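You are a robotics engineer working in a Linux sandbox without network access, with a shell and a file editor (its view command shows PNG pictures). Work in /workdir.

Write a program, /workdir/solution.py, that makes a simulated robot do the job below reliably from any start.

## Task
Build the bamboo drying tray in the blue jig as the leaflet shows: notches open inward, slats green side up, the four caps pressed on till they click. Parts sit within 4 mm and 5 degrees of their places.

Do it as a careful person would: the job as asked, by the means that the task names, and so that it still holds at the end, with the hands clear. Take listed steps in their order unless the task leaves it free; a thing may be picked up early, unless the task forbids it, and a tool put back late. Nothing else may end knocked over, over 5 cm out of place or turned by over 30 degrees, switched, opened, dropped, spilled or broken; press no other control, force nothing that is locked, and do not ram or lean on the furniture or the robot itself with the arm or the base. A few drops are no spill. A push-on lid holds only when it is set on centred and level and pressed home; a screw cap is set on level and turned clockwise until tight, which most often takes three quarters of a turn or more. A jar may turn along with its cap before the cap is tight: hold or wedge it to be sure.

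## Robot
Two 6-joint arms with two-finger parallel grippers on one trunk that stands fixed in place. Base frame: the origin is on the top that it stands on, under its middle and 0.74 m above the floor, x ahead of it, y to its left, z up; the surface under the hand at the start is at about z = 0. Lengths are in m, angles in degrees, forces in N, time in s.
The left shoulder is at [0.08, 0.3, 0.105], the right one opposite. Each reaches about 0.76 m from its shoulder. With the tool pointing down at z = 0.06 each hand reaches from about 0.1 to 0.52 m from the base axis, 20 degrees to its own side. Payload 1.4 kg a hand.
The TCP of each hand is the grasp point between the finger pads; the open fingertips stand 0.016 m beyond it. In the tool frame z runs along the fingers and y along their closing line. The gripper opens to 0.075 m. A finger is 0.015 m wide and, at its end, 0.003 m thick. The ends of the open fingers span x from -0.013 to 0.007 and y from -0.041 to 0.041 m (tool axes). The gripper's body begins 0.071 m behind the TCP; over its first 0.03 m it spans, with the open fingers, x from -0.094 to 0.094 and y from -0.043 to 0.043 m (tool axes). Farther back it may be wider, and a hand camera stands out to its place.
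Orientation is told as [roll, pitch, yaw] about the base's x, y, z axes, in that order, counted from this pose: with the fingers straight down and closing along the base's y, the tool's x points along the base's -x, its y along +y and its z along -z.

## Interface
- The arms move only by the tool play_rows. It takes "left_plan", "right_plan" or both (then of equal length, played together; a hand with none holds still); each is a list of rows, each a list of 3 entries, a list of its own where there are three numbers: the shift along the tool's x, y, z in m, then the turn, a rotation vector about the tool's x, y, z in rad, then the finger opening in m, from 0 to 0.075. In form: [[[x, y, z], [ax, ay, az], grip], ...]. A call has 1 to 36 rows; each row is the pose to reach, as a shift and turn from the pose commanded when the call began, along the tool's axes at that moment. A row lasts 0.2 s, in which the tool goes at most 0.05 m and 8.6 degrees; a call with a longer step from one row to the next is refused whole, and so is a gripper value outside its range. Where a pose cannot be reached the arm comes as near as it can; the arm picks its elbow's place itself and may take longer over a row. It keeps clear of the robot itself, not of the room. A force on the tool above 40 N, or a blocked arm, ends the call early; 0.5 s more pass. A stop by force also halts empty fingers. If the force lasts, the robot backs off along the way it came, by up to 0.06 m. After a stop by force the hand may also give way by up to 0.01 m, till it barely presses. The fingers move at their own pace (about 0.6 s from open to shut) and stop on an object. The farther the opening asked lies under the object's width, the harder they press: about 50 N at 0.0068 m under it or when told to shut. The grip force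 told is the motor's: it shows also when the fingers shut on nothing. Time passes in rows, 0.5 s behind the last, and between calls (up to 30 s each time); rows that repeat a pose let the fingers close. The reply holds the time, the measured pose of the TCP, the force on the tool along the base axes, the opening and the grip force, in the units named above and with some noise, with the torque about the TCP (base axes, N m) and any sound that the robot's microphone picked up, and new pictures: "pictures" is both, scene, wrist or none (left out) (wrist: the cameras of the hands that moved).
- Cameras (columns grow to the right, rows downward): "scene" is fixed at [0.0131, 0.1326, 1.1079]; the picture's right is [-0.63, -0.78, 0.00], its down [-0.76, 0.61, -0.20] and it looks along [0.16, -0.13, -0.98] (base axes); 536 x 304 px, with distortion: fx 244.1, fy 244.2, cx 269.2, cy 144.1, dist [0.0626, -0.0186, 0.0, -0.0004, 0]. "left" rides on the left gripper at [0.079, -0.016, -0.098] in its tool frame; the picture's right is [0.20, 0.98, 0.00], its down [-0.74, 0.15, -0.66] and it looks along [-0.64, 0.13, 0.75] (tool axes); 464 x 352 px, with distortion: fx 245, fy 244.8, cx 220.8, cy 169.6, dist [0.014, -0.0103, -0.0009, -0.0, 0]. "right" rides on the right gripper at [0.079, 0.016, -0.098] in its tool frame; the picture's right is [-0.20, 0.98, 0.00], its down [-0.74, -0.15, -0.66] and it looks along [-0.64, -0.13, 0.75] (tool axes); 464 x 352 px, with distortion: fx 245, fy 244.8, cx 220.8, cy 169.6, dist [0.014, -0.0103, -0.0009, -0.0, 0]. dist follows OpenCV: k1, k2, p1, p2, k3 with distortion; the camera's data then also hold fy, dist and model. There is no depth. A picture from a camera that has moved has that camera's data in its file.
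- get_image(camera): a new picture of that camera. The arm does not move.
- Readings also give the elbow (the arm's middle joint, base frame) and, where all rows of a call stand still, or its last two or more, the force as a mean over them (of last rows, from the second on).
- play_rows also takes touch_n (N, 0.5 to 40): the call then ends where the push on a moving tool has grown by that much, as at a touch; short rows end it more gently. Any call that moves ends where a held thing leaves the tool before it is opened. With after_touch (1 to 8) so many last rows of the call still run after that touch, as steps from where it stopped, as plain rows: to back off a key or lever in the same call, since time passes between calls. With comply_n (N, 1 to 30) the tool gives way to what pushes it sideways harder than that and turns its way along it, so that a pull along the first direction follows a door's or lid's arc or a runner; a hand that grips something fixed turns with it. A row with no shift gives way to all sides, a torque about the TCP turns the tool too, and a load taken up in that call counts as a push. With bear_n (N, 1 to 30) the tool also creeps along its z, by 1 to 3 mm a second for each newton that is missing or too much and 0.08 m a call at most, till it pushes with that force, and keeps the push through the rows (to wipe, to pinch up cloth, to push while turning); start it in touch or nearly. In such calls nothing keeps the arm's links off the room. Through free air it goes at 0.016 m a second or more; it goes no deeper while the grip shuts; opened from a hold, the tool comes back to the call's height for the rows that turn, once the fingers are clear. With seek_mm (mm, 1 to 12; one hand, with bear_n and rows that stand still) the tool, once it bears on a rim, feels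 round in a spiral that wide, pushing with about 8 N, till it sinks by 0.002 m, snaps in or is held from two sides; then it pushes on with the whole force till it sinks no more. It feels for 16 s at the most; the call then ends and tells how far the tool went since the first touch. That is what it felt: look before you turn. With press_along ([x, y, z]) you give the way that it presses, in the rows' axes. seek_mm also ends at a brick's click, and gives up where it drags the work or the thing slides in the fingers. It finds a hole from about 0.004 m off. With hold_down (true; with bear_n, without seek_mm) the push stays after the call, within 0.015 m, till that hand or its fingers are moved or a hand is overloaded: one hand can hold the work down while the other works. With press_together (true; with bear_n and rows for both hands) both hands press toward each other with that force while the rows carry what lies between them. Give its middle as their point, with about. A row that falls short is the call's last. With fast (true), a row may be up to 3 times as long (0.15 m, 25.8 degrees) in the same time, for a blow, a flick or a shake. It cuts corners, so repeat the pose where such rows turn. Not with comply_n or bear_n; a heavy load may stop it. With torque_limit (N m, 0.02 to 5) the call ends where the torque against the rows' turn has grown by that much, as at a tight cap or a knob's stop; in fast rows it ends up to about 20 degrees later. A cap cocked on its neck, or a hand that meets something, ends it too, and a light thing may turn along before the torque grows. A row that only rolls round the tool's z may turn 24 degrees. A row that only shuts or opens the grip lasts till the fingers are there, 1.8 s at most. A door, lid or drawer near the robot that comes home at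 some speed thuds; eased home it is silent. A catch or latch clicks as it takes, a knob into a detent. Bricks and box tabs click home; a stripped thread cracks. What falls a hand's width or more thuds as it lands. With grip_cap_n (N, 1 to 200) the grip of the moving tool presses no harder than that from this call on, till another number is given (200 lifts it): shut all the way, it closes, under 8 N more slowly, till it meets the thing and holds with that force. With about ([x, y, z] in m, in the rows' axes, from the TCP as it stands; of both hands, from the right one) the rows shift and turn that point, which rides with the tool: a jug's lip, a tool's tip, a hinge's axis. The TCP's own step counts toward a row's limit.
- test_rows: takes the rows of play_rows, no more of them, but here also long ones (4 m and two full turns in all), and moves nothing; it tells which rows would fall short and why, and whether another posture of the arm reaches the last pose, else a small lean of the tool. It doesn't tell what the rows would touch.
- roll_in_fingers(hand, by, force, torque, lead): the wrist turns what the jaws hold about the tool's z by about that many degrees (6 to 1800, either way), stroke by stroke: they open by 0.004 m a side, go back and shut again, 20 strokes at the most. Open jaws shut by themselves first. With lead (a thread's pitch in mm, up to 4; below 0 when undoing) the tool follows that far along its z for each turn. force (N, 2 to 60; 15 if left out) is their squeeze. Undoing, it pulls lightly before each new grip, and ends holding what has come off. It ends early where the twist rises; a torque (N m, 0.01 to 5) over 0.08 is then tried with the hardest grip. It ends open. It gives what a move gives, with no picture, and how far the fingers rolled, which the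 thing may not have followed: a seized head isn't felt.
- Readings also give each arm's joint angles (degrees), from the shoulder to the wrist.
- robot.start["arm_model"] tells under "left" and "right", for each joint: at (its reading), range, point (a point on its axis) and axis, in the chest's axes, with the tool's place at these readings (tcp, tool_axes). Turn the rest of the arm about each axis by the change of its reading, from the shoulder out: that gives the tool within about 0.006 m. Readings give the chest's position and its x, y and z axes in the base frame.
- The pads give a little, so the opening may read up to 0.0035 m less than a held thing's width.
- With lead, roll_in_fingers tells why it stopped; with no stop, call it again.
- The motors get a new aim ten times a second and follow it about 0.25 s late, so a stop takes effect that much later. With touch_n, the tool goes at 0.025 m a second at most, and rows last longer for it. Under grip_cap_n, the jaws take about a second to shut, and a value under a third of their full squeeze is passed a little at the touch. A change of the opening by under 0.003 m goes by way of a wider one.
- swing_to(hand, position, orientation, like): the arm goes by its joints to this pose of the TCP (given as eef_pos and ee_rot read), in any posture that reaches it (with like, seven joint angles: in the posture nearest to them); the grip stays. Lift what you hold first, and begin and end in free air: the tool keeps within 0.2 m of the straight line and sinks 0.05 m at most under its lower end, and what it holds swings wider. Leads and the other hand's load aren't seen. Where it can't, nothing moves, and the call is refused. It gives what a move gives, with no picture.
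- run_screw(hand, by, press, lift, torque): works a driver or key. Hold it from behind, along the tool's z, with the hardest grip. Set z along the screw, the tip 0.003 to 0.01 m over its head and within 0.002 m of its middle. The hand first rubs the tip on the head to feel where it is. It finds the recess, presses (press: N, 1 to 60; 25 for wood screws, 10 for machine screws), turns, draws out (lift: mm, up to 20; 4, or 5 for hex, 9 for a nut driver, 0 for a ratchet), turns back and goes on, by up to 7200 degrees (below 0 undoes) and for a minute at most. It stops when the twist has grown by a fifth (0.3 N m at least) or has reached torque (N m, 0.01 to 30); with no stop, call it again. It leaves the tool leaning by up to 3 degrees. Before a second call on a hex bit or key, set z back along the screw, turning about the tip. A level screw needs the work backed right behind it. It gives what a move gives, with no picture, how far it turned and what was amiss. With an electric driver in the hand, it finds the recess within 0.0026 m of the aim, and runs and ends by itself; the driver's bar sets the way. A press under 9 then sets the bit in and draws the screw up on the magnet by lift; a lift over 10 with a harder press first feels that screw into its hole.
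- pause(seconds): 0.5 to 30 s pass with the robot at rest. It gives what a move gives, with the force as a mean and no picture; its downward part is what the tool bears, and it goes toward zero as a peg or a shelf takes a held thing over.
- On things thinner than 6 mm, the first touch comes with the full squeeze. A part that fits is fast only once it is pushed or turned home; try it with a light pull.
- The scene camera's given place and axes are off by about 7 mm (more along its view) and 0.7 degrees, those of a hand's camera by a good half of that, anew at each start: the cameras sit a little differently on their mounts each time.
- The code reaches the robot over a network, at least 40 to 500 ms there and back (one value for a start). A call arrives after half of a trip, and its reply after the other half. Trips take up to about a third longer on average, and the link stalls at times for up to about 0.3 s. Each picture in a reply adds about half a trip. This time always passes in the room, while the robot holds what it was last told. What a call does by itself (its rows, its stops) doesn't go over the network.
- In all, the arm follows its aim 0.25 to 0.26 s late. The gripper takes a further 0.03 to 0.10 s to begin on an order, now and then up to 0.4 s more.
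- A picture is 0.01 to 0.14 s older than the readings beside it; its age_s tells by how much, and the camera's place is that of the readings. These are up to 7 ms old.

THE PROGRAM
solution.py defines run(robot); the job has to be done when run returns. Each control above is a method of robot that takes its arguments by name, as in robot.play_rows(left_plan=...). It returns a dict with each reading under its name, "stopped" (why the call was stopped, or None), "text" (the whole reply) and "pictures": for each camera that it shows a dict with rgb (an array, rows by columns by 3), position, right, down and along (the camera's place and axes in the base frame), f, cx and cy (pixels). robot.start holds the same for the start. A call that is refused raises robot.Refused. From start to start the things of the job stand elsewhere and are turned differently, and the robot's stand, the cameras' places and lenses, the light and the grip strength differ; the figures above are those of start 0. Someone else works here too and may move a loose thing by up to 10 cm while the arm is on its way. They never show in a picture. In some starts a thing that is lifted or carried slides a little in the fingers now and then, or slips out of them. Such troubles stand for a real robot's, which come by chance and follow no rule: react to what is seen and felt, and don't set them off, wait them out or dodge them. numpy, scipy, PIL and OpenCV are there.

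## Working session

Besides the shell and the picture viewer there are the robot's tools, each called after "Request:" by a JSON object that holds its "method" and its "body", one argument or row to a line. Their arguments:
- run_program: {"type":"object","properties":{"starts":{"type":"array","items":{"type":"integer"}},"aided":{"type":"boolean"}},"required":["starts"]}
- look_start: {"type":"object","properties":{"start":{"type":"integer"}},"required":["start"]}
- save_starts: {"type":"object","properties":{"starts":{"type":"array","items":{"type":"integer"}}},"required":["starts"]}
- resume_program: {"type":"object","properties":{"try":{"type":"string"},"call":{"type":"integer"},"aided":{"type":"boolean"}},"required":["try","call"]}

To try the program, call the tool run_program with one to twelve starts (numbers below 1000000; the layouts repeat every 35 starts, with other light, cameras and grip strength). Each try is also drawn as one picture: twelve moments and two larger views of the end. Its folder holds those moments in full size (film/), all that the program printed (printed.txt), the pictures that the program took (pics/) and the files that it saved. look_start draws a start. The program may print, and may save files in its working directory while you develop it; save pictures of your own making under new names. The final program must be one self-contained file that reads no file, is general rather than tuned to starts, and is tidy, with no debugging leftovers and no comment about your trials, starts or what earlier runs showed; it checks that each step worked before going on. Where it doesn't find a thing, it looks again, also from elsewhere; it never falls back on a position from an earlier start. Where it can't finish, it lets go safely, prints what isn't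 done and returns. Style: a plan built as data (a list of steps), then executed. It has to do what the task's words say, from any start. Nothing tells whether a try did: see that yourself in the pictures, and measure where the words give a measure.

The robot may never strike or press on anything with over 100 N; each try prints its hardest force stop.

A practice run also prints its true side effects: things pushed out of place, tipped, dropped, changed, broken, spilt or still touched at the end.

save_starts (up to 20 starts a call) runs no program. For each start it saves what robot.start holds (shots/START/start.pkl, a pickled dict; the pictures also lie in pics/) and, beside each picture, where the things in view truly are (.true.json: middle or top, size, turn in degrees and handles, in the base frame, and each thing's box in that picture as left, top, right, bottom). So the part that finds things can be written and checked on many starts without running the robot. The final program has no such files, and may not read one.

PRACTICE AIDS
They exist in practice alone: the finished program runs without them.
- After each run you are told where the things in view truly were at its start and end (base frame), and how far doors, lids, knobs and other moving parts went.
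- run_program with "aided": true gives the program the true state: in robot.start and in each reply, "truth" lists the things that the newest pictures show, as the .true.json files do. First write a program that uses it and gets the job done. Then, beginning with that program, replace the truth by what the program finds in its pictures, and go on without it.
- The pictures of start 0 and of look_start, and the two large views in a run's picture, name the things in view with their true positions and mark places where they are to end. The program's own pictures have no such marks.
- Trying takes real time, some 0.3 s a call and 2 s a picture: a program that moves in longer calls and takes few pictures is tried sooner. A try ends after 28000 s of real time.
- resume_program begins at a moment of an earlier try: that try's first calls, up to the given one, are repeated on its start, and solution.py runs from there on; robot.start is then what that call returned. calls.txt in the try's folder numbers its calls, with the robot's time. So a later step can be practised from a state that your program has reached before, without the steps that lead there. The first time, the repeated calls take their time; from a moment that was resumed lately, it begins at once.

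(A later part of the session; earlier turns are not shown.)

Request:
{"method": "run_program", "body": {
  "starts": [1,3,5,10,13,20,25,31],
  "aided": true
}}

```text
start 1: the program ran to its end; ended at 2613 s after 523 calls; force stops 0; side effects: none; picture: runs/013_start1/film.png
truly, at the start (base frame, m): pinned foot batten middle [0.473, 0.016, 0.028], turned -5.0 degrees; notched rail middle [0.4, -0.203, 0.009], turned -2.0 degrees; brown cover strip middle [0.379, -0.314, 0.005], turned 1.0 degrees; pinned foot batten middle [0.528, 0.011, 0.028], turned 0.0 degrees; notched rail middle [0.39, -0.257, 0.009], turned -3.0 degrees; brown cover strip middle [0.363, -0.36, 0.005], turned -2.0 degrees; green bamboo slat middle [0.229, 0.254, 0.005], turned -1.0 degrees; green bamboo slat middle [0.279, 0.289, 0.005], turned -9.0 degrees; green bamboo slat middle [0.33, 0.253, 0.005], turned -2.0 degrees; green bamboo slat middle [0.365, 0.263, 0.005], turned -1.0 degrees; green bamboo slat middle [0.422, 0.253, 0.005], turned -2.0 degrees; green bamboo slat middle [0.141, 0.217, 0.005], turned -173.0 degrees; green bamboo slat middle [0.608, 0.128, 0.005], turned 174.0 degrees; green bamboo slat middle [0.502, 0.268, 0.005], turned 17.0 degrees; green bamboo slat middle [0.614, 0.377, 0.005], turned 126.0 degrees; bamboo pin cap middle [0.696, -0.232, 0.01], turned -121.0 degrees
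truly, at the end (base frame, m): pinned foot batten middle [0.33, 0.127, 0.04], turned 90.0 degrees; notched rail middle [0.404, -0.005, 0.035], turned 91.0 degrees; brown cover strip middle [0.402, -0.004, 0.051], turned 91.0 degrees; pinned foot batten middle [0.333, -0.137, 0.04], turned -90.0 degrees; notched rail middle [0.259, -0.005, 0.035], turned -89.0 degrees; brown cover strip middle [0.259, -0.005, 0.051], turned 91.0 degrees; green bamboo slat middle [0.331, 0.049, 0.041], turned -90.0 degrees; green bamboo slat middle [0.332, -0.005, 0.041], turned -90.0 degrees; green bamboo slat middle [0.333, -0.086, 0.041], turned -90.0 degrees; green bamboo slat middle [0.331, -0.113, 0.041], turned -90.0 degrees; green bamboo slat middle [0.332, -0.032, 0.041], turned -90.0 degrees; green bamboo slat middle [0.33, 0.076, 0.041], turned 90.0 degrees; green bamboo slat middle [0.332, 0.103, 0.041], turned -90.0 degrees; green bamboo slat middle [0.332, -0.058, 0.041], turned 90.0 degrees; green bamboo slat middle [0.332, 0.022, 0.041], turned 90.0 degrees; bamboo pin cap middle [0.261, -0.137, 0.065], turned -119.0 degrees
While trying to fit the slat at x = +0.000, y = +0.027 of the jig: the slat lies otherwise than it did
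While trying to fit the slat at x = +0.000, y = +0.027 of the jig: the slat does not go in
While trying to fit the slat at x = +0.000, y = +0.108 of the jig: the slat lies otherwise than it did
While trying to fit the slat at x = +0.000, y = +0.108 of the jig: the slat lies otherwise than it did
While trying to fit the slat at x = +0.000, y = +0.108 of the jig: the slat is not where it was
While trying to fit the slat at x = +0.000, y = +0.108 of the jig: the slat does not go in
While trying to fit the cap at x = -0.072, y = +0.132 of the jig: the cap does not sit in the fingers as it was taken
While trying to fit the cap at x = -0.072, y = -0.132 of the jig: the cap does not sit in the fingers as it was taken
END calls 523 sim 2612.8 real 4109 cpu 435

start 3: the program ran to its end; ended at 4739 s after 825 calls; force stops 0; side effects: none; picture: runs/013_start3/film.png
truly, at the start (base frame, m): pinned foot batten middle [0.505, -0.303, 0.028], turned -1.0 degrees; notched rail middle [0.397, -0.505, 0.009], turned 1.0 degrees; brown cover strip middle [0.418, -0.591, 0.005], turned 0.0 degrees; pinned foot batten middle [0.596, -0.24, 0.028], turned -5.0 degrees; notched rail middle [0.247, -0.546, 0.009], turned -1.0 degrees; brown cover strip middle [0.397, -0.681, 0.005], turned -19.0 degrees; green bamboo slat middle [0.234, -0.065, 0.005], turned -3.0 degrees; green bamboo slat middle [0.276, -0.041, 0.005], turned -4.0 degrees; green bamboo slat middle [0.061, -0.12, 0.005], turned 170.0 degrees; green bamboo slat middle [0.337, -0.054, 0.005], turned 19.0 degrees; green bamboo slat middle [0.414, -0.031, 0.005], turned -3.0 degrees; green bamboo slat middle [0.451, -0.035, 0.005], turned 1.0 degrees; green bamboo slat middle [0.491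, -0.046, 0.005], turned -7.0 degrees; green bamboo slat middle [0.565, -0.036, 0.005], turned 7.0 degrees; green bamboo slat middle [0.718, -0.01, 0.005], turned -129.0 degrees; bamboo pin cap middle [0.596, -0.368, 0.01], turned -42.0 degrees
truly, at the end (base frame, m): pinned foot batten middle [0.331, -0.173, 0.04], turned -90.0 degrees; notched rail middle [0.404, -0.304, 0.035], turned 90.0 degrees; brown cover strip middle [0.423, -0.302, 0.048], turned -81.0 degrees; pinned foot batten middle [0.332, -0.437, 0.04], turned -90.0 degrees; notched rail middle [0.26, -0.305, 0.035], turned -90.0 degrees; brown cover strip middle [0.259, -0.305, 0.051], turned -90.0 degrees; green bamboo slat middle [0.333, -0.358, 0.041], turned -89.0 degrees; green bamboo slat middle [0.334, -0.412, 0.041], turned -89.0 degrees; green bamboo slat middle [0.333, -0.224, 0.041], turned 90.0 degrees; green bamboo slat middle [0.333, -0.332, 0.041], turned -89.0 degrees; green bamboo slat middle [0.333, -0.305, 0.041], turned -89.0 degrees; green bamboo slat middle [0.333, -0.385, 0.041], turned -89.0 degrees; green bamboo slat middle [0.333, -0.277, 0.041], turned -89.0 degrees; green bamboo slat middle [0.333, -0.251, 0.041], turned 91.0 degrees; green bamboo slat middle [0.332, -0.197, 0.041], turned -89.0 degrees; bamboo pin cap middle [0.405, -0.436, 0.063], turned -30.0 degrees
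While trying to fit the cap at x = +0.072, y = +0.132 of the jig: the cap did not click
While trying to fit the cap at x = +0.072, y = +0.132 of the jig: the cap did not click
While trying to fit the cap at x = +0.072, y = +0.132 of the jig: the cap is not where it was
Not done: no click was heard at the step to fit the cap at x = +0.072, y = +0.132 of the jig
While trying to fit the cap at x = +0.072, y = -0.132 of the jig: the cap did not click
While trying to fit the cap at x = +0.072, y = -0.132 of the jig: the cap did not click
Not done: no click was heard at the step to fit the cap at x = +0.072, y = -0.132 of the jig
While trying to fit the cap at x = -0.072, y = +0.132 of the jig: the cap is not where it was
While trying to fit the cap at x = -0.072, y = +0.132 of the jig: the cap does not sit in the fingers as it was taken
While trying to fit the cap at x = -0.072, y = +0.132 of the jig: the cap did not click
While trying to fit the cap at x = -0.072, y = +0.132 of the jig: the cap did not click
Not done: no click was heard at the step to fit the cap at x = -0.072, y = +0.132 of the jig
While trying to fit the cap at x = -0.072, y = -0.132 of the jig: the cap cannot be taken where it is seen
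While trying to fit the cap at x = -0.072, y = -0.132 of the jig: the cap is not where it was
While trying to fit the cap at x = -0.072, y = -0.132 of the jig: the cap is not where it was
Not done: fit the cap at x = -0.072, y = -0.132 of the jig
END calls 825 sim 4738.4 real 7085 cpu 1355

start 5: the program ran to its end; ended at 3246 s after 613 calls; force stops 0; side effects: none; picture: runs/013_start5/film.png
truly, at the start (base frame, m): pinned foot batten middle [0.416, 0.006, 0.028], turned 178.0 degrees; notched rail middle [0.326, -0.251, 0.009], turned 0.0 degrees; brown cover strip middle [0.329, -0.358, 0.005], turned -1.0 degrees; pinned foot batten middle [0.51, -0.039, 0.028], turned 153.0 degrees; notched rail middle [0.337, -0.296, 0.009], turned -2.0 degrees; brown cover strip middle [0.448, -0.414, 0.005], turned 177.0 degrees; green bamboo slat middle [0.092, 0.076, 0.005], turned -16.0 degrees; green bamboo slat middle [0.208, 0.238, 0.005], turned -25.0 degrees; green bamboo slat middle [0.272, 0.213, 0.005], turned 1.0 degrees; green bamboo slat middle [0.318, 0.216, 0.005], turned 0.0 degrees; green bamboo slat middle [0.364, 0.215, 0.005], turned 4.0 degrees; green bamboo slat middle [0.401, 0.213, 0.005], turned -1.0 degrees; green bamboo slat middle [0.609, 0.297, 0.005], turned 163.0 degrees; green bamboo slat middle [0.471, 0.253, 0.005], turned -13.0 degrees; green bamboo slat middle [0.532, 0.254, 0.005], turned -3.0 degrees; bamboo pin cap middle [0.475, 0.104, 0.01], turned 8.0 degrees
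truly, at the end (base frame, m): pinned foot batten middle [0.282, 0.078, 0.04], turned -90.0 degrees; notched rail middle [0.209, -0.054, 0.035], turned -90.0 degrees; brown cover strip middle [0.209, -0.054, 0.051], turned 89.0 degrees; pinned foot batten middle [0.279, -0.187, 0.04], turned 90.0 degrees; notched rail middle [0.353, -0.055, 0.035], turned 89.0 degrees; brown cover strip middle [0.42, -0.035, 0.031], turned -60.0 degrees; green bamboo slat middle [0.283, 0.026, 0.041], turned 90.0 degrees; green bamboo slat middle [0.283, -0.001, 0.041], turned 90.0 degrees; green bamboo slat middle [0.282, -0.055, 0.041], turned 90.0 degrees; green bamboo slat middle [0.281, -0.163, 0.041], turned -90.0 degrees; green bamboo slat middle [0.282, -0.081, 0.041], turned 90.0 degrees; green bamboo slat middle [0.281, -0.135, 0.041], turned -90.0 degrees; green bamboo slat middle [0.283, 0.053, 0.041], turned 90.0 degrees; green bamboo slat middle [0.282, -0.028, 0.041], turned -90.0 degrees; green bamboo slat middle [0.281, -0.109, 0.041], turned 90.0 degrees; bamboo pin cap middle [0.356, 0.077, 0.068], turned 69.0 degrees
ere it was
While trying to fit the cap at x = +0.072, y = -0.132 of the jig: the cap is not where it was
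While trying to fit the cap at x = +0.072, y = -0.132 of the jig: the cap does not sit in the fingers as it was taken
While trying to fit the cap at x = +0.072, y = -0.132 of the jig: the cap did not click
While trying to fit the cap at x = +0.072, y = -0.132 of the jig: the cap did not click
Not done: no click was heard at the step to fit the cap at x = +0.072, y = -0.132 of the jig
While trying to fit the cap at x = -0.072, y = -0.132 of the jig: the cap is not where it was
While trying to fit the cap at x = -0.072, y = -0.132 of the jig: the cap does not sit in the fingers as it was taken
While trying to fit the cap at x = -0.072, y = -0.132 of the jig: something is in the way of the cap
While trying to fit the cap at x = -0.072, y = -0.132 of the jig: the cap lies otherwise than it did
While trying to fit the cap at x = -0.072, y = -0.132 of the jig: the cap cannot be taken where it is seen
While trying to fit the cap at x = -0.072, y = -0.132 of the jig: the cap cannot be taken where it is seen
While trying to fit the cap at x = -0.072, y = -0.132 of the jig: the cap cannot be taken where it is seen
While trying to fit the cap at x = -0.072, y = -0.132 of the jig: the cap cannot be taken where it is seen
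While trying to fit the cap at x = -0.072, y = -0.132 of the jig: the cap cannot be taken where it is seen
While trying to fit the cap at x = -0.072, y = -0.132 of the jig: the cap cannot be taken where it is seen
While trying to fit the cap at x = -0.072, y = -0.132 of the jig: the cap cannot be taken where it is seen
While trying to fit the cap at x = -0.072, y = -0.132 of the jig: the cap cannot be taken where it is seen
While trying to fit the cap at x = -0.072, y = -0.132 of the jig: the cap cannot be taken where it is seen
While trying to fit the cap at x = -0.072, y = -0.132 of the jig: the cap cannot be taken where it is seen
While trying to fit the cap at x = -0.072, y = -0.132 of the jig: the cap cannot be taken where it is seen
While trying to fit the cap at x = -0.072, y = -0.132 of the jig: the cap lies otherwise than it did
While trying to fit the cap at x = -0.072, y = -0.132 of the jig: the cap cannot be taken where it is seen
While trying to fit the cap at x = -0.072, y = -0.132 of the jig: the cap cannot be taken where it is seen
Not done: fit the cap at x = -0.072, y = -0.132 of the jig
END calls 613 sim 3245.4 real 4911 cpu 662

start 10: the program ran to its end; ended at 2213 s after 464 calls; force stops 2, the hardest at 40 N; side effects: none; picture: runs/013_start10/film.png
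truly, at the start (base frame, m): pinned foot batten middle [0.485, -0.193, 0.028], turned -4.0 degrees; notched rail middle [0.342, -0.413, 0.009], turned 1.0 degrees; brown cover strip middle [0.331, -0.541, 0.005], turned 1.0 degrees; pinned foot batten middle [0.546, -0.254, 0.028], turned -4.0 degrees; notched rail middle [0.376, -0.453, 0.009], turned 0.0 degrees; brown cover strip middle [0.313, -0.588, 0.005], turned -178.0 degrees; green bamboo slat middle [0.079, -0.116, 0.005], turned 76.0 degrees; green bamboo slat middle [0.248, 0.068, 0.005], turned -24.0 degrees; green bamboo slat middle [0.13, 0.018, 0.005], turned 10.0 degrees; green bamboo slat middle [0.476, 0.016, 0.005], turned -1.0 degrees; green bamboo slat middle [0.327, 0.104, 0.005], turned 0.0 degrees; green bamboo slat middle [0.356, -0.042, 0.005], turned 89.0 degrees; green bamboo slat middle [0.606, -0.157, 0.005], turned 13.0 degrees; green bamboo slat middle [0.605, 0.127, 0.005], turned -180.0 degrees; green bamboo slat middle [0.55, 0.078, 0.005], turned 4.0 degrees; bamboo pin cap middle [0.652, -0.482, 0.01], turned 87.0 degrees
truly, at the end (base frame, m): pinned foot batten middle [0.333, -0.073, 0.04], turned -90.0 degrees; notched rail middle [0.26, -0.206, 0.035], turned -90.0 degrees; brown cover strip middle [0.404, -0.206, 0.051], turned 90.0 degrees; pinned foot batten middle [0.333, -0.338, 0.04], turned -90.0 degrees; notched rail middle [0.405, -0.206, 0.035], turned 90.0 degrees; brown cover strip middle [0.261, -0.206, 0.051], turned -90.0 degrees; green bamboo slat middle [0.334, -0.233, 0.041], turned -90.0 degrees; green bamboo slat middle [0.334, -0.314, 0.041], turned -90.0 degrees; green bamboo slat middle [0.334, -0.206, 0.041], turned -90.0 degrees; green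 bamboo slat middle [0.334, -0.26, 0.041], turned -90.0 degrees; green bamboo slat middle [0.334, -0.287, 0.041], turned -90.0 degrees; green bamboo slat middle [0.334, -0.099, 0.041], turned 90.0 degrees; green bamboo slat middle [0.334, -0.152, 0.041], turned -90.0 degrees; green bamboo slat middle [0.334, -0.125, 0.041], turned -90.0 degrees; green bamboo slat middle [0.334, -0.179, 0.041], turned -90.0 degrees; bamboo pin cap middle [0.261, -0.073, 0.065], turned 87.0 degrees
While trying to fit the slat at x = +0.000, y = -0.081 of the jig: the slat does not go in
While trying to fit the slat at x = +0.000, y = +0.054 of the jig: the slat lies otherwise than it did
While trying to fit the slat at x = +0.000, y = +0.081 of the jig: the slat did not come between the fingers
While trying to fit the cap at x = -0.072, y = +0.132 of the jig: the cap lies otherwise than it did
While trying to fit the cap at x = -0.072, y = -0.132 of the jig: the cap lies otherwise than it did
While trying to fit the cap at x = -0.072, y = -0.132 of the jig: the cap lies otherwise than it did
While trying to fit the cap at x = -0.072, y = -0.132 of the jig: the cap lies otherwise than it did
While trying to fit the cap at x = -0.072, y = -0.132 of the jig: the cap lies otherwise than it did
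While trying to fit the cap at x = -0.072, y = -0.132 of the jig: the right arm was stopped: stopped in row 14 (right hand): the force on the tool passed its limit at 40 N (the readings are from after the stop); the commanded pose is now the measured one
While trying to fit the cap at x = -0.072, y = -0.132 of the jig: the right arm was stopped: stopped in row 9 (right hand): the force on the tool passed its limit at 40 N (the readings are from after the stop); the commanded pose is now the measured one
While trying to fit the cap at x = -0.072, y = -0.132 of the jig: the cap lies otherwise than it did
END calls 464 sim 2212.6 real 3427 cpu 388

start 13: the program ran to its end; ended at 2339 s after 508 calls; force stops 1, the hardest at 40 N; side effects: none; picture: runs/013_start13/film.png
truly, at the start (base frame, m): pinned foot batten middle [0.484, 0.022, 0.028], turned -1.0 degrees; notched rail middle [0.409, -0.21, 0.009], turned -2.0 degrees; brown cover strip middle [0.358, -0.32, 0.005], turned 0.0 degrees; pinned foot batten middle [0.556, 0.048, 0.028], turned 2.0 degrees; notched rail middle [0.404, -0.255, 0.009], turned -1.0 degrees; brown cover strip middle [0.376, -0.357, 0.005], turned 0.0 degrees; green bamboo slat middle [0.189, 0.302, 0.005], turned 128.0 degrees; green bamboo slat middle [0.279, 0.246, 0.005], turned -1.0 degrees; green bamboo slat middle [0.315, 0.292, 0.005], turned 3.0 degrees; green bamboo slat middle [0.352, 0.307, 0.005], turned 0.0 degrees; green bamboo slat middle [0.415, 0.262, 0.005], turned -3.0 degrees; green bamboo slat middle [0.451, 0.263, 0.005], turned -1.0 degrees; green bamboo slat middle [0.498, 0.224, 0.005], turned 178.0 degrees; green bamboo slat middle [0.608, 0.204, 0.005], turned -1.0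 degrees; green bamboo slat middle [0.674, 0.314, 0.005], turned -91.0 degrees; bamboo pin cap middle [0.54, -0.13, 0.01], turned -157.0 degrees
truly, at the end (base frame, m): pinned foot batten middle [0.332, 0.128, 0.04], turned 90.0 degrees; notched rail middle [0.403, -0.004, 0.035], turned 89.0 degrees; brown cover strip middle [0.259, -0.004, 0.051], turned 89.0 degrees; pinned foot batten middle [0.329, -0.136, 0.04], turned 90.0 degrees; notched rail middle [0.259, -0.005, 0.035], turned -91.0 degrees; brown cover strip middle [0.402, -0.004, 0.051], turned 89.0 degrees; green bamboo slat middle [0.333, 0.076, 0.041], turned -89.0 degrees; green bamboo slat middle [0.331, -0.058, 0.041], turned 90.0 degrees; green bamboo slat middle [0.332, -0.005, 0.041], turned -90.0 degrees; green bamboo slat middle [0.332, 0.022, 0.041], turned -90.0 degrees; green bamboo slat middle [0.331, -0.032, 0.041], turned 91.0 degrees; green bamboo slat middle [0.331, -0.112, 0.041], turned -90.0 degrees; green bamboo slat middle [0.331, -0.085, 0.041], turned 90.0 degrees; green bamboo slat middle [0.332, 0.104, 0.041], turned 91.0 degrees; green bamboo slat middle [0.333, 0.049, 0.041], turned -90.0 degrees; bamboo pin cap middle [0.404, 0.128, 0.065], turned -138.0 degrees
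red one
While trying to fit the slat at x = +0.000, y = +0.108 of the jig: the slat did not come between the fingers
While trying to fit the slat at x = +0.000, y = +0.108 of the jig: the slat did not come between the fingers
While trying to fit the cap at x = +0.072, y = -0.132 of the jig: the cap did not click
While trying to fit the cap at x = +0.072, y = -0.132 of the jig: the cap did not click
Not done: no click was heard at the step to fit the cap at x = +0.072, y = -0.132 of the jig
While trying to fit the cap at x = -0.072, y = -0.132 of the jig: the cap lies otherwise than it did
While trying to fit the cap at x = -0.072, y = -0.132 of the jig: the cap lies otherwise than it did
While trying to fit the cap at x = -0.072, y = -0.132 of the jig: the cap lies otherwise than it did
While trying to fit the cap at x = -0.072, y = -0.132 of the jig: the cap lies otherwise than it did
While trying to fit the cap at x = -0.072, y = -0.132 of the jig: the cap lies otherwise than it did
While trying to fit the cap at x = -0.072, y = -0.132 of the jig: the cap lies otherwise than it did
While trying to fit the cap at x = -0.072, y = -0.132 of the jig: the cap does not sit in the fingers as it was taken
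While trying to fit the cap at x = -0.072, y = -0.132 of the jig: the cap lies otherwise than it did
While trying to fit the cap at x = -0.072, y = -0.132 of the jig: the cap does not sit in the fingers as it was taken
While trying to fit the cap at x = -0.072, y = -0.132 of the jig: the cap lies otherwise than it did
While trying to fit the cap at x = -0.072, y = -0.132 of the jig: the cap does not sit in the fingers as it was taken
While trying to fit the cap at x = -0.072, y = -0.132 of the jig: something is in the way of the cap
While trying to fit the cap at x = -0.072, y = -0.132 of the jig: the cap lies otherwise than it did
While trying to fit the cap at x = -0.072, y = -0.132 of the jig: the cap does not sit in the fingers as it was taken
While trying to fit the cap at x = -0.072, y = -0.132 of the jig: the cap has to be looked for where it was laid down
While trying to fit the cap at x = -0.072, y = -0.132 of the jig: the cap lies otherwise than it did
While trying to fit the cap at x = -0.072, y = -0.132 of the jig: the cap lies otherwise than it did
While trying to fit the cap at x = -0.072, y = -0.132 of the jig: the cap lies otherwise than it did
Not done: fit the cap at x = -0.072, y = -0.132 of the jig
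END calls 508 sim 2339.0 real 3615 cpu 368

start 20: the program ran to its end; ended at 3178 s after 588 calls; force stops 0; side effects: none; picture: runs/013_start20/film.png
truly, at the start (base frame, m): pinned foot batten middle [0.485, -0.173, 0.028], turned 2.0 degrees; notched rail middle [0.376, -0.401, 0.009], turned 0.0 degrees; brown cover strip middle [0.578, -0.552, 0.005], turned -79.0 degrees; pinned foot batten middle [0.547, -0.124, 0.028], turned -1.0 degrees; notched rail middle [0.348, -0.446, 0.009], turned -2.0 degrees; brown cover strip middle [0.296, -0.511, 0.005], turned 7.0 degrees; green bamboo slat middle [0.141, 0.091, 0.005], turned -131.0 degrees; green bamboo slat middle [0.151, -0.078, 0.005], turned 139.0 degrees; green bamboo slat middle [0.263, 0.067, 0.005], turned 26.0 degrees; green bamboo slat middle [0.368, 0.069, 0.005], turned -11.0 degrees; green bamboo slat middle [0.329, -0.038, 0.005], turned 87.0 degrees; green bamboo slat middle [0.432, 0.066, 0.005], turned -5.0 degrees; green bamboo slat middle [0.596, -0.01, 0.005], turned -8.0 degrees; green bamboo slat middle [0.529, 0.068, 0.005], turned -2.0 degrees; green bamboo slat middle [0.65, 0.092, 0.005], turned -91.0 degrees; bamboo pin cap middle [0.479, -0.008, 0.01], turned 43.0 degrees
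truly, at the end (base frame, m): pinned foot batten middle [0.331, -0.073, 0.04], turned -90.0 degrees; notched rail middle [0.26, -0.206, 0.035], turned -90.0 degrees; brown cover strip middle [0.25, -0.205, 0.05], turned 86.0 degrees; pinned foot batten middle [0.333, -0.338, 0.04], turned -90.0 degrees; notched rail middle [0.405, -0.206, 0.035], turned 90.0 degrees; brown cover strip middle [0.422, -0.203, 0.049], turned 98.0 degrees; green bamboo slat middle [0.333, -0.233, 0.041], turned 90.0 degrees; green bamboo slat middle [0.333, -0.206, 0.041], turned 90.0 degrees; green bamboo slat middle [0.334, -0.287, 0.041], turned -90.0 degrees; green bamboo slat middle [0.334, -0.314, 0.041], turned -90.0 degrees; green bamboo slat middle [0.333, -0.125, 0.041], turned 90.0 degrees; green bamboo slat middle [0.334, -0.26, 0.041], turned -90.0 degrees; green bamboo slat middle [0.333, -0.098, 0.041], turned -90.0 degrees; green bamboo slat middle [0.333, -0.179, 0.041], turned -90.0 degrees; green bamboo slat middle [0.333, -0.152, 0.041], turned -90.0 degrees; bamboo pin cap middle [0.404, -0.073, 0.066], turned 1.0 degrees
ot click
Not done: no click was heard at the step to fit the cap at x = +0.072, y = +0.132 of the jig
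While trying to fit the cap at x = -0.072, y = +0.132 of the jig: the cap is not where it was
While trying to fit the cap at x = -0.072, y = +0.132 of the jig: the cap did not click
While trying to fit the cap at x = -0.072, y = +0.132 of the jig: the cap did not click
Not done: no click was heard at the step to fit the cap at x = -0.072, y = +0.132 of the jig
While trying to fit the cap at x = -0.072, y = -0.132 of the jig: the cap cannot be taken where it is seen
While trying to fit the cap at x = -0.072, y = -0.132 of the jig: the cap is not where it was
While trying to fit the cap at x = -0.072, y = -0.132 of the jig: the cap cannot be taken where it is seen
While trying to fit the cap at x = -0.072, y = -0.132 of the jig: the cap cannot be taken where it is seen
While trying to fit the cap at x = -0.072, y = -0.132 of the jig: the cap does not sit in the fingers as it was taken
While trying to fit the cap at x = -0.072, y = -0.132 of the jig: the cap is not where it was
While trying to fit the cap at x = -0.072, y = -0.132 of the jig: the cap cannot be taken where it is seen
While trying to fit the cap at x = -0.072, y = -0.132 of the jig: the cap cannot be taken where it is seen
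While trying to fit the cap at x = -0.072, y = -0.132 of the jig: the cap cannot be taken where it is seen
While trying to fit the cap at x = -0.072, y = -0.132 of the jig: the cap cannot be taken where it is seen
While trying to fit the cap at x = -0.072, y = -0.132 of the jig: the cap cannot be taken where it is seen
While trying to fit the cap at x = -0.072, y = -0.132 of the jig: the cap cannot be taken where it is seen
While trying to fit the cap at x = -0.072, y = -0.132 of the jig: the cap cannot be taken where it is seen
While trying to fit the cap at x = -0.072, y = -0.132 of the jig: the cap cannot be taken where it is seen
While trying to fit the cap at x = -0.072, y = -0.132 of the jig: the cap cannot be taken where it is seen
While trying to fit the cap at x = -0.072, y = -0.132 of the jig: the cap cannot be taken where it is seen
While trying to fit the cap at x = -0.072, y = -0.132 of the jig: the cap does not sit in the fingers as it was taken
While trying to fit the cap at x = -0.072, y = -0.132 of the jig: the cap has to be looked for where it was laid down
Not done: fit the cap at x = -0.072, y = -0.132 of the jig
END calls 588 sim 3178.3 real 4875 cpu 718

start 25: the program ran to its end; ended at 6179 s after 1220 calls; force stops 0; side effects: none; picture: runs/013_start25/film.png
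truly, at the start (base frame, m): pinned foot batten middle [0.481, -0.075, 0.028], turned 0.0 degrees; notched rail middle [0.295, -0.301, 0.009], turned -4.0 degrees; brown cover strip middle [0.35, -0.423, 0.005], turned 0.0 degrees; pinned foot batten middle [0.58, -0.042, 0.028], turned -15.0 degrees; notched rail middle [0.355, -0.358, 0.009], turned 0.0 degrees; brown cover strip middle [0.461, -0.481, 0.005], turned 173.0 degrees; green bamboo slat middle [0.174, 0.038, 0.005], turned -24.0 degrees; green bamboo slat middle [0.277, 0.185, 0.005], turned 2.0 degrees; green bamboo slat middle [0.062, 0.132, 0.005], turned 167.0 degrees; green bamboo slat middle [0.34, 0.205, 0.005], turned 19.0 degrees; green bamboo slat middle [0.398, 0.197, 0.005], turned -3.0 degrees; green bamboo slat middle [0.481, 0.168, 0.005], turned -7.0 degrees; green bamboo slat middle [0.608, 0.215, 0.005], turned -160.0 degrees; green bamboo slat middle [0.538, 0.223, 0.005], turned 4.0 degrees; green bamboo slat middle [0.444, -0.006, 0.005], turned -3.0 degrees; bamboo pin cap middle [0.474, -0.23, 0.01], turned 111.0 degrees
truly, at the end (base frame, m): pinned foot batten middle [0.332, 0.027, 0.04], turned -90.0 degrees; brown cover strip middle [0.26, -0.105, 0.051], turned 90.0 degrees; pinned foot batten middle [0.333, -0.237, 0.04], turned -90.0 degrees; notched rail middle [0.405, -0.105, 0.035], turned 90.0 degrees; brown cover strip middle [0.454, -0.093, 0.033], turned -68.0 degrees; green bamboo slat middle [0.334, -0.159, 0.041], turned -90.0 degrees; green bamboo slat middle [0.332, -0.079, 0.041], turned 90.0 degrees; green bamboo slat middle [0.333, 0.002, 0.041], turned -90.0 degrees; green bamboo slat middle [0.331, -0.105, 0.041], turned 90.0 degrees; green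 bamboo slat middle [0.334, -0.213, 0.041], turned -90.0 degrees; green bamboo slat middle [0.333, -0.186, 0.041], turned -90.0 degrees; green bamboo slat middle [0.331, -0.052, 0.041], turned -90.0 degrees; green bamboo slat middle [0.333, -0.132, 0.041], turned -90.0 degrees; green bamboo slat middle [0.333, -0.025, 0.041], turned 90.0 degrees; bamboo pin cap middle [0.406, 0.024, 0.073], turned 161.0 degrees; bamboo pin cap middle [0.599, -0.326, 0.01], turned 61.0 degrees
out of reach
While trying to fit the cap at x = +0.072, y = +0.132 of the jig: the cap did not click
While trying to fit the cap at x = +0.072, y = +0.132 of the jig: the cap lies otherwise than it did
While trying to fit the cap at x = +0.072, y = +0.132 of the jig: the cap did not click
While trying to fit the cap at x = +0.072, y = +0.132 of the jig: the cap lies otherwise than it did
Not done: no click was heard at the step to fit the cap at x = +0.072, y = +0.132 of the jig
While trying to fit the cap at x = +0.072, y = -0.132 of the jig: the cap did not click
While trying to fit the cap at x = +0.072, y = -0.132 of the jig: the cap cannot be taken where it is seen
While trying to fit the cap at x = +0.072, y = -0.132 of the jig: the cap is not where it was
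While trying to fit the cap at x = +0.072, y = -0.132 of the jig: the cap does not sit in the fingers as it was taken
While trying to fit the cap at x = +0.072, y = -0.132 of the jig: the cap does not go in
While trying to fit the cap at x = +0.072, y = -0.132 of the jig: the cap does not go in
While trying to fit the cap at x = +0.072, y = -0.132 of the jig: something is in the way of the cap
While trying to fit the cap at x = +0.072, y = -0.132 of the jig: the cap does not go in
While trying to fit the cap at x = +0.072, y = -0.132 of the jig: the cap does not go in
While trying to fit the cap at x = +0.072, y = -0.132 of the jig: the cap has to be looked for where it was laid down
While trying to fit the cap at x = +0.072, y = -0.132 of the jig: the cap does not go in
While trying to fit the cap at x = +0.072, y = -0.132 of the jig: the cap cannot be taken where it is seen
While trying to fit the cap at x = +0.072, y = -0.132 of the jig: the cap has to be looked for where it was laid down
While trying to fit the cap at x = +0.072, y = -0.132 of the jig: the cap does not sit in the fingers as it was taken
While trying to fit the cap at x = +0.072, y = -0.132 of the jig: the cap does not go in
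While trying to fit the cap at x = +0.072, y = -0.132 of the jig: the cap does not go in
While trying to fit the cap at x = +0.072, y = -0.132 of the jig: the cap is not where it was
While trying to fit the cap at x = +0.072, y = -0.132 of the jig: the cap cannot be taken where it is seen
Not done: fit the cap at x = +0.072, y = -0.132 of the jig
Not done: fit the cap at x = -0.072, y = +0.132 of the jig
Not done: fit the cap at x = -0.072, y = -0.132 of the jig
END calls 1220 sim 6178.5 real 12105 cpu 1359

start 31: the program ran to its end; ended at 2819 s after 542 calls; force stops 0; side effects: none; picture: runs/013_start31/film.png
truly, at the start (base frame, m): pinned foot batten middle [0.48, -0.241, 0.028], turned -13.0 degrees; notched rail middle [0.28, -0.398, 0.009], turned 3.0 degrees; brown cover strip middle [0.391, -0.515, 0.005], turned -1.0 degrees; pinned foot batten middle [0.541, -0.199, 0.028], turned 2.0 degrees; notched rail middle [0.362, -0.458, 0.009], turned 3.0 degrees; brown cover strip middle [0.387, -0.559, 0.005], turned -1.0 degrees; green bamboo slat middle [0.226, 0.097, 0.005], turned 9.0 degrees; green bamboo slat middle [0.268, 0.098, 0.005], turned 0.0 degrees; green bamboo slat middle [0.324, 0.054, 0.005], turned -2.0 degrees; green bamboo slat middle [0.366, 0.162, 0.005], turned 92.0 degrees; green bamboo slat middle [0.366, 0.059, 0.005], turned 3.0 degrees; green bamboo slat middle [0.121, 0.115, 0.005], turned -17.0 degrees; green bamboo slat middle [0.44, 0.001, 0.005], turned 31.0 degrees; green bamboo slat middle [0.514, 0.105, 0.005], turned -5.0 degrees; green bamboo slat middle [0.572, 0.062, 0.005], turned -173.0 degrees; bamboo pin cap middle [0.701, -0.495, 0.01], turned -21.0 degrees
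truly, at the end (base frame, m): pinned foot batten middle [0.332, -0.073, 0.04], turned -90.0 degrees; notched rail middle [0.261, -0.206, 0.035], turned -90.0 degrees; brown cover strip middle [0.282, -0.204, 0.051], turned 100.0 degrees; pinned foot batten middle [0.333, -0.337, 0.04], turned -90.0 degrees; notched rail middle [0.405, -0.206, 0.035], turned 90.0 degrees; brown cover strip middle [0.405, -0.206, 0.051], turned 90.0 degrees; green bamboo slat middle [0.334, -0.232, 0.041], turned -90.0 degrees; green bamboo slat middle [0.334, -0.206, 0.041], turned -90.0 degrees; green bamboo slat middle [0.334, -0.26, 0.041], turned -90.0 degrees; green bamboo slat middle [0.334, -0.179, 0.041], turned -90.0 degrees; green bamboo slat middle [0.334, -0.287, 0.041], turned -90.0 degrees; green bamboo slat middle [0.334, -0.098, 0.041], turned 90.0 degrees; green bamboo slat middle [0.334, -0.314, 0.041], turned -90.0 degrees; green bamboo slat middle [0.334, -0.151, 0.041], turned 90.0 degrees; green bamboo slat middle [0.334, -0.125, 0.041], turned -90.0 degrees; bamboo pin cap middle [0.701, -0.495, 0.01], turned -21.0 degrees
ile trying to fit the slat at x = +0.000, y = +0.027 of the jig: the slat is not where it was
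While trying to fit the slat at x = +0.000, y = +0.081 of the jig: the slat does not sit in the fingers as it was taken
While trying to fit the cap at x = +0.072, y = +0.132 of the jig: the cap does not sit in the fingers as it was taken
While trying to fit the cap at x = +0.072, y = +0.132 of the jig: the cap does not sit in the fingers as it was taken
While trying to fit the cap at x = -0.072, y = +0.132 of the jig: the cap did not click
While trying to fit the cap at x = -0.072, y = +0.132 of the jig: the cap lies otherwise than it did
While trying to fit the cap at x = -0.072, y = +0.132 of the jig: the cap cannot be taken where it is seen
While trying to fit the cap at x = -0.072, y = +0.132 of the jig: the cap cannot be taken where it is seen
While trying to fit the cap at x = -0.072, y = +0.132 of the jig: the cap cannot be taken where it is seen
While trying to fit the cap at x = -0.072, y = +0.132 of the jig: the cap lies otherwise than it did
While trying to fit the cap at x = -0.072, y = +0.132 of the jig: the cap cannot be taken where it is seen
While trying to fit the cap at x = -0.072, y = +0.132 of the jig: the cap cannot be taken where it is seen
While trying to fit the cap at x = -0.072, y = +0.132 of the jig: the cap cannot be taken where it is seen
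While trying to fit the cap at x = -0.072, y = +0.132 of the jig: the cap lies otherwise than it did
While trying to fit the cap at x = -0.072, y = +0.132 of the jig: the cap cannot be taken where it is seen
While trying to fit the cap at x = -0.072, y = +0.132 of the jig: the cap cannot be taken where it is seen
While trying to fit the cap at x = -0.072, y = +0.132 of the jig: the cap cannot be taken where it is seen
While trying to fit the cap at x = -0.072, y = +0.132 of the jig: the cap cannot be taken where it is seen
While trying to fit the cap at x = -0.072, y = +0.132 of the jig: the cap cannot be taken where it is seen
While trying to fit the cap at x = -0.072, y = +0.132 of the jig: the cap cannot be taken where it is seen
While trying to fit the cap at x = -0.072, y = +0.132 of the jig: the cap cannot be taken where it is seen
While trying to fit the cap at x = -0.072, y = +0.132 of the jig: the cap cannot be taken where it is seen
Not done: fit the cap at x = -0.072, y = +0.132 of the jig
Not done: fit the cap at x = -0.072, y = -0.132 of the jig
END calls 542 sim 2819.3 real 4303 cpu 619
```

```bash
cd /workdir
for s in 1 3 5 10 13 20 25 31; do echo == $s; grep -E "STEP" runs/013_start$s/log.txt | awk '{printf "%s:%s ", $5,$2}'; echo; done
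```

```text
== 1
0:0 1:171 2:276 3:345 4:364 5:442 6:605 7:627 8:779 9:855 10:930 11:992 12:1049 13:1418 14:1473 15:1596 16:1990 17:2060 18:2160 19:2217 20:2242 21:2308 22:2360 23:2486 
== 3
0:0 1:149 2:245 3:345 4:360 5:430 6:506 7:524 8:588 9:655 10:713 11:778 12:842 13:904 14:1015 15:1072 16:1182 17:1196 18:1296 19:1367 20:1387 21:1676 22:1910 23:2399 
== 5
0:0 1:180 2:276 3:341 4:369 5:444 6:565 7:584 8:688 9:800 10:870 11:931 12:993 13:1056 14:1117 15:1174 16:1235 17:1256 18:1337 19:1460 20:1489 21:1774 22:2222 23:2271 
== 10
0:0 1:146 2:244 3:309 4:326 5:408 6:537 7:560 8:617 9:882 10:946 11:1010 12:1071 13:1183 14:1280 15:1497 16:1651 17:1672 18:1754 19:1828 20:1850 21:1904 22:1961 23:2044 
== 13
0:0 1:166 2:268 3:391 4:411 5:488 6:607 7:633 8:698 9:762 10:826 11:889 12:950 13:1010 14:1068 15:1170 16:1412 17:1435 18:1507 19:1568 20:1595 21:1656 22:1898 23:1967 
== 20
0:0 1:165 2:257 3:324 4:352 5:417 6:481 7:500 8:770 9:832 10:892 11:957 12:1013 13:1074 14:1186 15:1240 16:1343 17:1361 18:1432 19:1502 20:1518 21:1792 22:1850 23:2202 
== 25
0:0 1:162 2:287 3:355 4:371 5:439 6:572 7:595 8:1342 9:1400 10:1458 11:1572 12:1639 13:1707 14:1769 15:1864 16:1942 17:1966 18:2045 19:2120 20:2146 21:2425 
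== 31
0:0 1:157 2:253 3:325 4:339 5:413 6:539 7:558 8:614 9:673 10:729 11:788 12:849 13:1031 14:1144 15:1294 16:1371 17:1393 18:1481 19:1539 20:1554 21:1725 22:1773 
```

```bash
cd /workdir && for s in 3 5 ; do echo == $s; sed -n '/STEP 17/,/STEP 20/p' runs/013_start$s/log.txt | grep -v settle | cut -c1-190; done
```

```text
== 3
 262   1196  1860| STEP 17 fit the strip at x = +0.072, y = +0.000 of the jig
 262   1196  1861| fit the strip at x = +0.072, y = +0.000 of the jig: fit right cost 0.7 form 0 tilt 20 at -0.093 opening 0.035 from [ 0.086 -0.286 -0.001]
 263   1215  1876|    look 0.82 [0.91] 118 shows 0.99
 264   1220  1882|    look 0.82 [0.85] 195 shows 0.99
 265   1224  1886|   at grasp [ 0.8 -0.6  1.6 -0.2 -0.1  0. ]
 266   1226  1888|   width 0.0206
 267   1228  1893|    look 0.79 [0.8] 180 shows 0.84
 267   1228  1893|    in hand [-0.5 -0.4  0.6 -0.1 -0.4 -0.2]
 269   1238  1907|    look 0.80 [0.78] 168 shows 0.81
 269   1238  1907|    in hand [ 0.  -0.  -0.  -0.1  0.1  0. ]
 270   1243  1915|    look 0.77 [0.74] 167 shows 0.85
 270   1243  1915|    in hand [ 0.  -0.  -0.1 -0.1  0.   0. ]
 270   1243  1915|   miss [[-0.1, 1.5, -0.7], [1.0, 1.5, -2.4]]
 271   1248  1920|   miss [[-1.0, 0.4, -1.3], [-0.7, 0.4, -1.3]]
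 272   1251  1925|   miss [[0.7, 0.1, -0.0], [1.0, 0.1, 0.4]]
 273   1255  1929|   miss [[-0.9, -0.3, -1.0], [-0.0, -0.3, -0.8]]
 274   1260  1938|    look 0.79 [0.75] 176 shows 0.84
 274   1260  1938|    in hand [-0.   0.  -0.  -0.1  0.   0. ]
 274   1260  1938|   down 12 [[1.8, -0.9, 20.3], [1.3, -0.9, 20.0]]
 275   1264  1947|    look 0.78 [0.78] 170 shows 0.85
 275   1264  1947|    in hand [-0.   0.  -0.1 -0.1  0.1  0. ]
 275   1264  1947|   miss [[0.1, 0.1, 0.3], [-1.0, 0.1, 0.0]]
 276   1269  1952|   miss [[-1.0, 0.4, 0.3], [-0.9, 0.4, 0.1]]
 277   1273  1957|   miss [[0.4, 0.3, 0.0], [0.0, 0.3, -0.3]]
 278   1277  1968|    look 0.78 [0.73] 172 shows 0.86
 278   1277  1968|    in hand [-0.  -0.   0.1  0.  -0.  -0. ]
 278   1277  1968|   down 12 [[0.4, -0.2, 14.5], [0.6, -0.2, 14.8]]
 279   1282  1979|    look 0.75 [0.74] 160 shows 0.86
 279   1282  1979|    in hand [ 0.   0.1 -0.2 -0.1  0.   0.1]
 279   1282  1979|   down -2.5 [[0.7, -0.1, 1.0], [1.0, -0.1, 1.0]]
 281   1286  1986|    look 0.80 [0.69] 173 shows 0.94
 281   1286  1986|   result True [[0.7, 0.4, -0.0], [1.1, 0.4, 0.0]]
 283   1296  1997|    look 0.78 [0.88] 374 shows 0.99
 283   1296  1997|   result True [[0.9, 0.2, -0.0], [0.9, 0.2, -0.0]]
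 283   1296  1997| STEP 18 fit the strip at x = -0.072, y = +0.000 of the jig
 283   1296  1997| fit the strip at x = -0.072, y = +0.000 of the jig: fit right cost 0.7 form 0 tilt 10 at 0.091 opening 0.035 from [ 0.066 -0.377 -0.   ]
 284   1303  2004|    look 0.79 [0.78] 135 shows 0.96
 285   1308  2010|    look 0.77 [0.75] 170 shows 0.96
 286   1312  2014|   at grasp [ 0.3 -1.4  3.6 -0.3 -0.2 -0. ]
 287   1314  2017|   at grasp again [ 1.3 -2.1  1.8 -0.6 -0.4 -0.1]
 288   1316  2020|   width 0.0209
 289   1319  2025|    look 0.73 [0.71] 187 shows 0.83
 289   1319  2025|    in hand [-1.2 -0.5  0.3  0.3 -0.1 -0.3]
 291   1330  2041|    look 0.84 [0.75] 187 shows 0.90
 291   1330  2041|    in hand [-0.1  0.1  0.1 -0.1  0.  -0. ]
 292   1335  2049|    look 0.86 [0.74] 182 shows 0.91
 292   1335  2049|    in hand [ 0.  0.  0. -0. -0. -0.]
 292   1335  2049|   miss [[2.4, 0.5, -0.1], [0.5, 0.5, 0.9]]
 293   1339  2055|   miss [[0.6, -0.5, 0.1], [0.4, -0.5, -0.0]]
 294   1343  2075|    look 0.86 [0.61, 0.62, 0.63, 0.44, 0.45, 0.29, 0.26, 0.26] 155 shows 0.60
 294   1343  2075|    in hand [ 0.   0.   0.1  0.  -0.1  0. ]
 294   1343  2075|   down 12 [[0.2, -0.5, 14.6], [0.5, -0.5, 12.7]]
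 295   1352  2092|    look 0.86 [0.73] 170 shows 0.88
 295   1352  2092|    in hand [ 0.1  0.  -0.2  0.   0.   0. ]
 295   1352  2092|   down -2.5 [[0.4, -0.3, 0.6], [0.5, -0.3, -0.6]]
 297   1356  2098|    look 0.87 [0.83] 143 shows 0.94
 297   1356  2098|   result True [[0.1, 0.1, 0.0], [0.8, 0.1, -0.0]]
 299   1367  2109|    look 0.78 [0.83] 300 shows 0.99
 299   1367  2109|   result True [[0.0, 0.4, -0.0], [1.1, 0.4, 0.0]]
 299   1367  2109| STEP 19 check the strips
 302   1387  2134|   check 0.83 [[1.3, 0.8, -0.3], [1.4, 0.8, -0.5]]
 302   1387  2135|   check 0.76 [[-0.5, 1.0, -0.4], [1.0, 1.0, -0.1]]
 302   1387  2135| STEP 20 fit the cap at x = +0.072, y = +0.132 of the jig
== 5
 267   1256  1886| STEP 17 fit the strip at x = +0.072, y = +0.000 of the jig
 267   1256  1887| fit the strip at x = +0.072, y = +0.000 of the jig: fit right cost 0.6 form 0 tilt 28 at 0.076 opening 0.035 from [ 0.168 -0.359 -0.   ]
 268   1277  1905|    look 0.82 [0.86] 130 shows 0.99
 269   1282  1911|    look 0.83 [0.76] 182 shows 0.99
 270   1286  1915|   at grasp [ 0.7 -0.7  1.1 -0.2 -0.3 -0.1]
 271   1288  1917|   width 0.0206
 272   1291  1922|    look 0.78 [0.71] 169 shows 0.90
 272   1291  1922|    in hand [-1.1 -0.5  0.  -0.1 -0.1 -0.3]
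 273   1297  1929|    look 0.70 [0.74] 172 shows 0.82
 273   1297  1929|    in hand [ 0.   0.  -0.2 -0.1 -0.   0. ]
 274   1302  1936|    look 0.68 [0.69] 173 shows 0.84
 274   1302  1936|    in hand [ 0.  0.  0. -0.  0. -0.]
 274   1302  1936|   miss [[-1.2, -0.3, -3.2], [-1.2, -0.3, -1.6]]
 275   1306  1941|   miss [[-1.2, -0.2, -2.9], [-1.5, -0.2, -1.3]]
 276   1311  1946|   miss [[1.1, -0.3, -1.3], [0.6, -0.3, -0.5]]
 277   1315  1952|   miss [[-0.0, -0.4, 0.2], [-0.4, -0.4, 0.4]]
 278   1319  1959|    look 0.64 [0.68] 172 shows 0.86
 278   1319  1959|    in hand [-0.  0.  0. -0. -0. -0.]
 278   1319  1959|   down 12 [[0.4, 0.2, 14.5], [1.3, 0.2, 13.8]]
 279   1324  1968|    look 0.60 [0.65] 150 shows 0.93
 279   1324  1968|    in hand [-0. -0.  0. -0. -0. -0.]
 279   1324  1968|   down -2.5 [[0.5, 0.1, 1.2], [1.3, 0.1, 0.5]]
 281   1328  1974|    look 0.68 [0.69] 165 shows 0.92
 281   1328  1974|   result True [[0.2, -0.9, -0.0], [0.8, -0.9, -0.0]]
 283   1337  1984|    look 0.90 [0.91] 394 shows 0.98
 283   1337  1984|   result True [[0.3, -0.6, -0.0], [0.4, -0.6, -0.0]]
 283   1337  1984| STEP 18 fit the strip at x = -0.072, y = +0.000 of the jig
 283   1337  1985| fit the strip at x = -0.072, y = +0.000 of the jig: fit right cost 1.8 form 0 tilt 0 at -0.089 opening 0.035 from [ 0.049 -0.304 -0.   ]
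 284   1343  1992|    look 0.86 [0.92] 161 shows 0.99
 285   1348  1998|    look 0.87 [0.93] 148 shows 0.97
 286   1352  2002|   at grasp [ 1.6  0.3  1.4  0.1 -0.3  0. ]
 287   1354  2004|   width 0.0205
 288   1357  2009|    look 0.87 [0.92] 131 shows 0.89
 288   1357  2009|    in hand [ 0.8  0.2  2.1  0.1 -0.4 -0.4]
 289   1364  2021|    look 0.85 [0.86] 130 shows 0.85
 289   1364  2021|    in hand [-0.1  0.  -0.1  0.   0.2 -0. ]
 290   1368  2029|    look 0.85 [0.87] 128 shows 0.86
 290   1368  2029|    in hand [ 0.  -0.   0.1  0.   0.1 -0. ]
 290   1368  2029|   miss [[-0.7, 0.7, -0.9], [-1.2, 0.7, -2.0]]
 291   1373  2036|   miss [[-0.3, -0.2, -0.5], [-1.4, -0.2, -1.1]]
 292   1377  2042|   miss [[-0.4, -0.8, -0.5], [-1.4, -0.8, -1.2]]
 293   1381  2048|   miss [[-0.6, -0.5, -0.1], [-0.6, -0.5, -0.8]]
 294   1385  2059|    look 0.86 [0.87] 131 shows 0.85
 294   1385  2059|    in hand [-0.  -0.   0.1  0.   0.  -0. ]
 294   1385  2059|   down 12 [[0.0, 0.4, 13.0], [-0.6, 0.4, 13.7]]
 295   1390  2071|    look 0.85 [0.86] 114 shows 0.84
 295   1390  2071|    in hand [ 0.  -0.   0.2  0.  -0.1  0. ]
 295   1390  2071|   down -2.5 [[0.4, 0.7, 1.3], [-0.4, 0.7, 4.2]]
 296   1395  2081|    look 0.86 [0.87] 129 shows 0.86
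 296   1395  2081|    in hand [-0. -0.  0.  0.  0. -0.]
 296   1395  2081|   miss [[0.3, 0.3, -0.5], [0.3, 0.3, 0.2]]
 297   1400  2093|    look 0.87 [0.88] 130 shows 0.86
 297   1400  2093|    in hand [ 0.  -0.   0.1  0.  -0.   0. ]
 297   1400  2093|   down 12 [[0.0, 0.6, 13.3], [-0.5, 0.6, 14.4]]
 298   1405  2108|    look 0.86 [0.87] 116 shows 0.85
 298   1405  2108|    in hand [-0.  -0.   0.2  0.  -0.1 -0. ]
 298   1405  2108|   down -2.5 [[0.6, 1.0, 0.5], [-0.3, 0.9, 3.5]]
 299   1410  2119|    look 0.86 [0.87] 128 shows 0.85
 299   1410  2119|    in hand [-0. -0. -0.  0.  0.  0.]
 299   1410  2119|   miss [[0.4, 0.7, 0.8], [0.8, 0.7, 1.2]]
 300   1415  2124|   miss [[0.6, 0.5, 0.3], [0.4, 0.5, 0.6]]
 301   1419  2137|    look 0.85 [0.86] 126 shows 0.86
 301   1419  2137|    in hand [ 0.1  0.   0.3 -0.  -0.3  0.1]
 301   1419  2137|   down 12 [[0.7, 1.3, 15.2], [1.3, 1.2, 20.4]]
 302   1424  2146|    look 0.86 [0.87] 129 shows 0.85
 302   1424  2146|    in hand [-0.  -0.   0.1 -0.  -0.2  0. ]
 302   1424  2146|   miss [[0.5, -0.3, -0.2], [-0.3, -0.3, -0.1]]
 303   1429  2158|    look 0.85 [0.86] 132 shows 0.89
 303   1429  2158|    in hand [ 0.1 -0.   0.1 -0.  -0.2  0. ]
 303   1429  2158|   down 12 [[0.8, 1.0, 15.7], [2.1, 1.0, 19.6]]
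 304   1433  2167|    look 0.85 [0.88] 126 shows 0.88
 304   1433  2167|    in hand [-0.  -0.   0.  -0.  -0.1  0. ]
 304   1433  2167|   miss [[-0.1, -0.9, -0.3], [0.8, -0.9, -0.1]]
 305   1438  2173|   miss [[-0.2, -0.0, -0.2], [-0.3, -0.0, -0.4]]
 306   1442  2184|    look 0.86 [0.89] 128 shows 0.89
 306   1442  2184|    in hand [-0.1 -0.  -0.1 -0.   0.1  0. ]
 306   1442  2184|   down 12 [[0.2, 0.8, 13.9], [-0.7, 0.8, 14.0]]
 307   1447  2197|    look 0.85 [0.87] 114 shows 0.89
 307   1447  2197|    in hand [-0.  -0.   0.1 -0.  -0.   0. ]
 307   1447  2197|   down -2.5 [[0.8, 1.0, 0.4], [-0.2, 1.0, 1.7]]
 309   1452  2206|    look 0.86 [0.87] 146 shows 0.99
 309   1452  2206|   result True [[0.9, 1.0, -0.0], [0.4, 1.0, -0.0]]
 311   1460  2216|    look 0.82 [0.84] 340 shows 0.99
 311   1460  2216|   result True [[1.2, 0.9, 0.0], [-1.0, 0.9, 0.0]]
 311   1460  2216| STEP 19 check the strips
 316   1489  2253|   check 0.79 [[0.9, 0.5, 0.0], [0.5, 0.5, -0.6]]
 316   1489  2254|   check 0.87 [[1.0, -0.9, -0.6], [1.1, -0.9, -0.2]]
 316   1489  2254| STEP 20 fit the cap at x = +0.072, y = +0.132 of the jig
```

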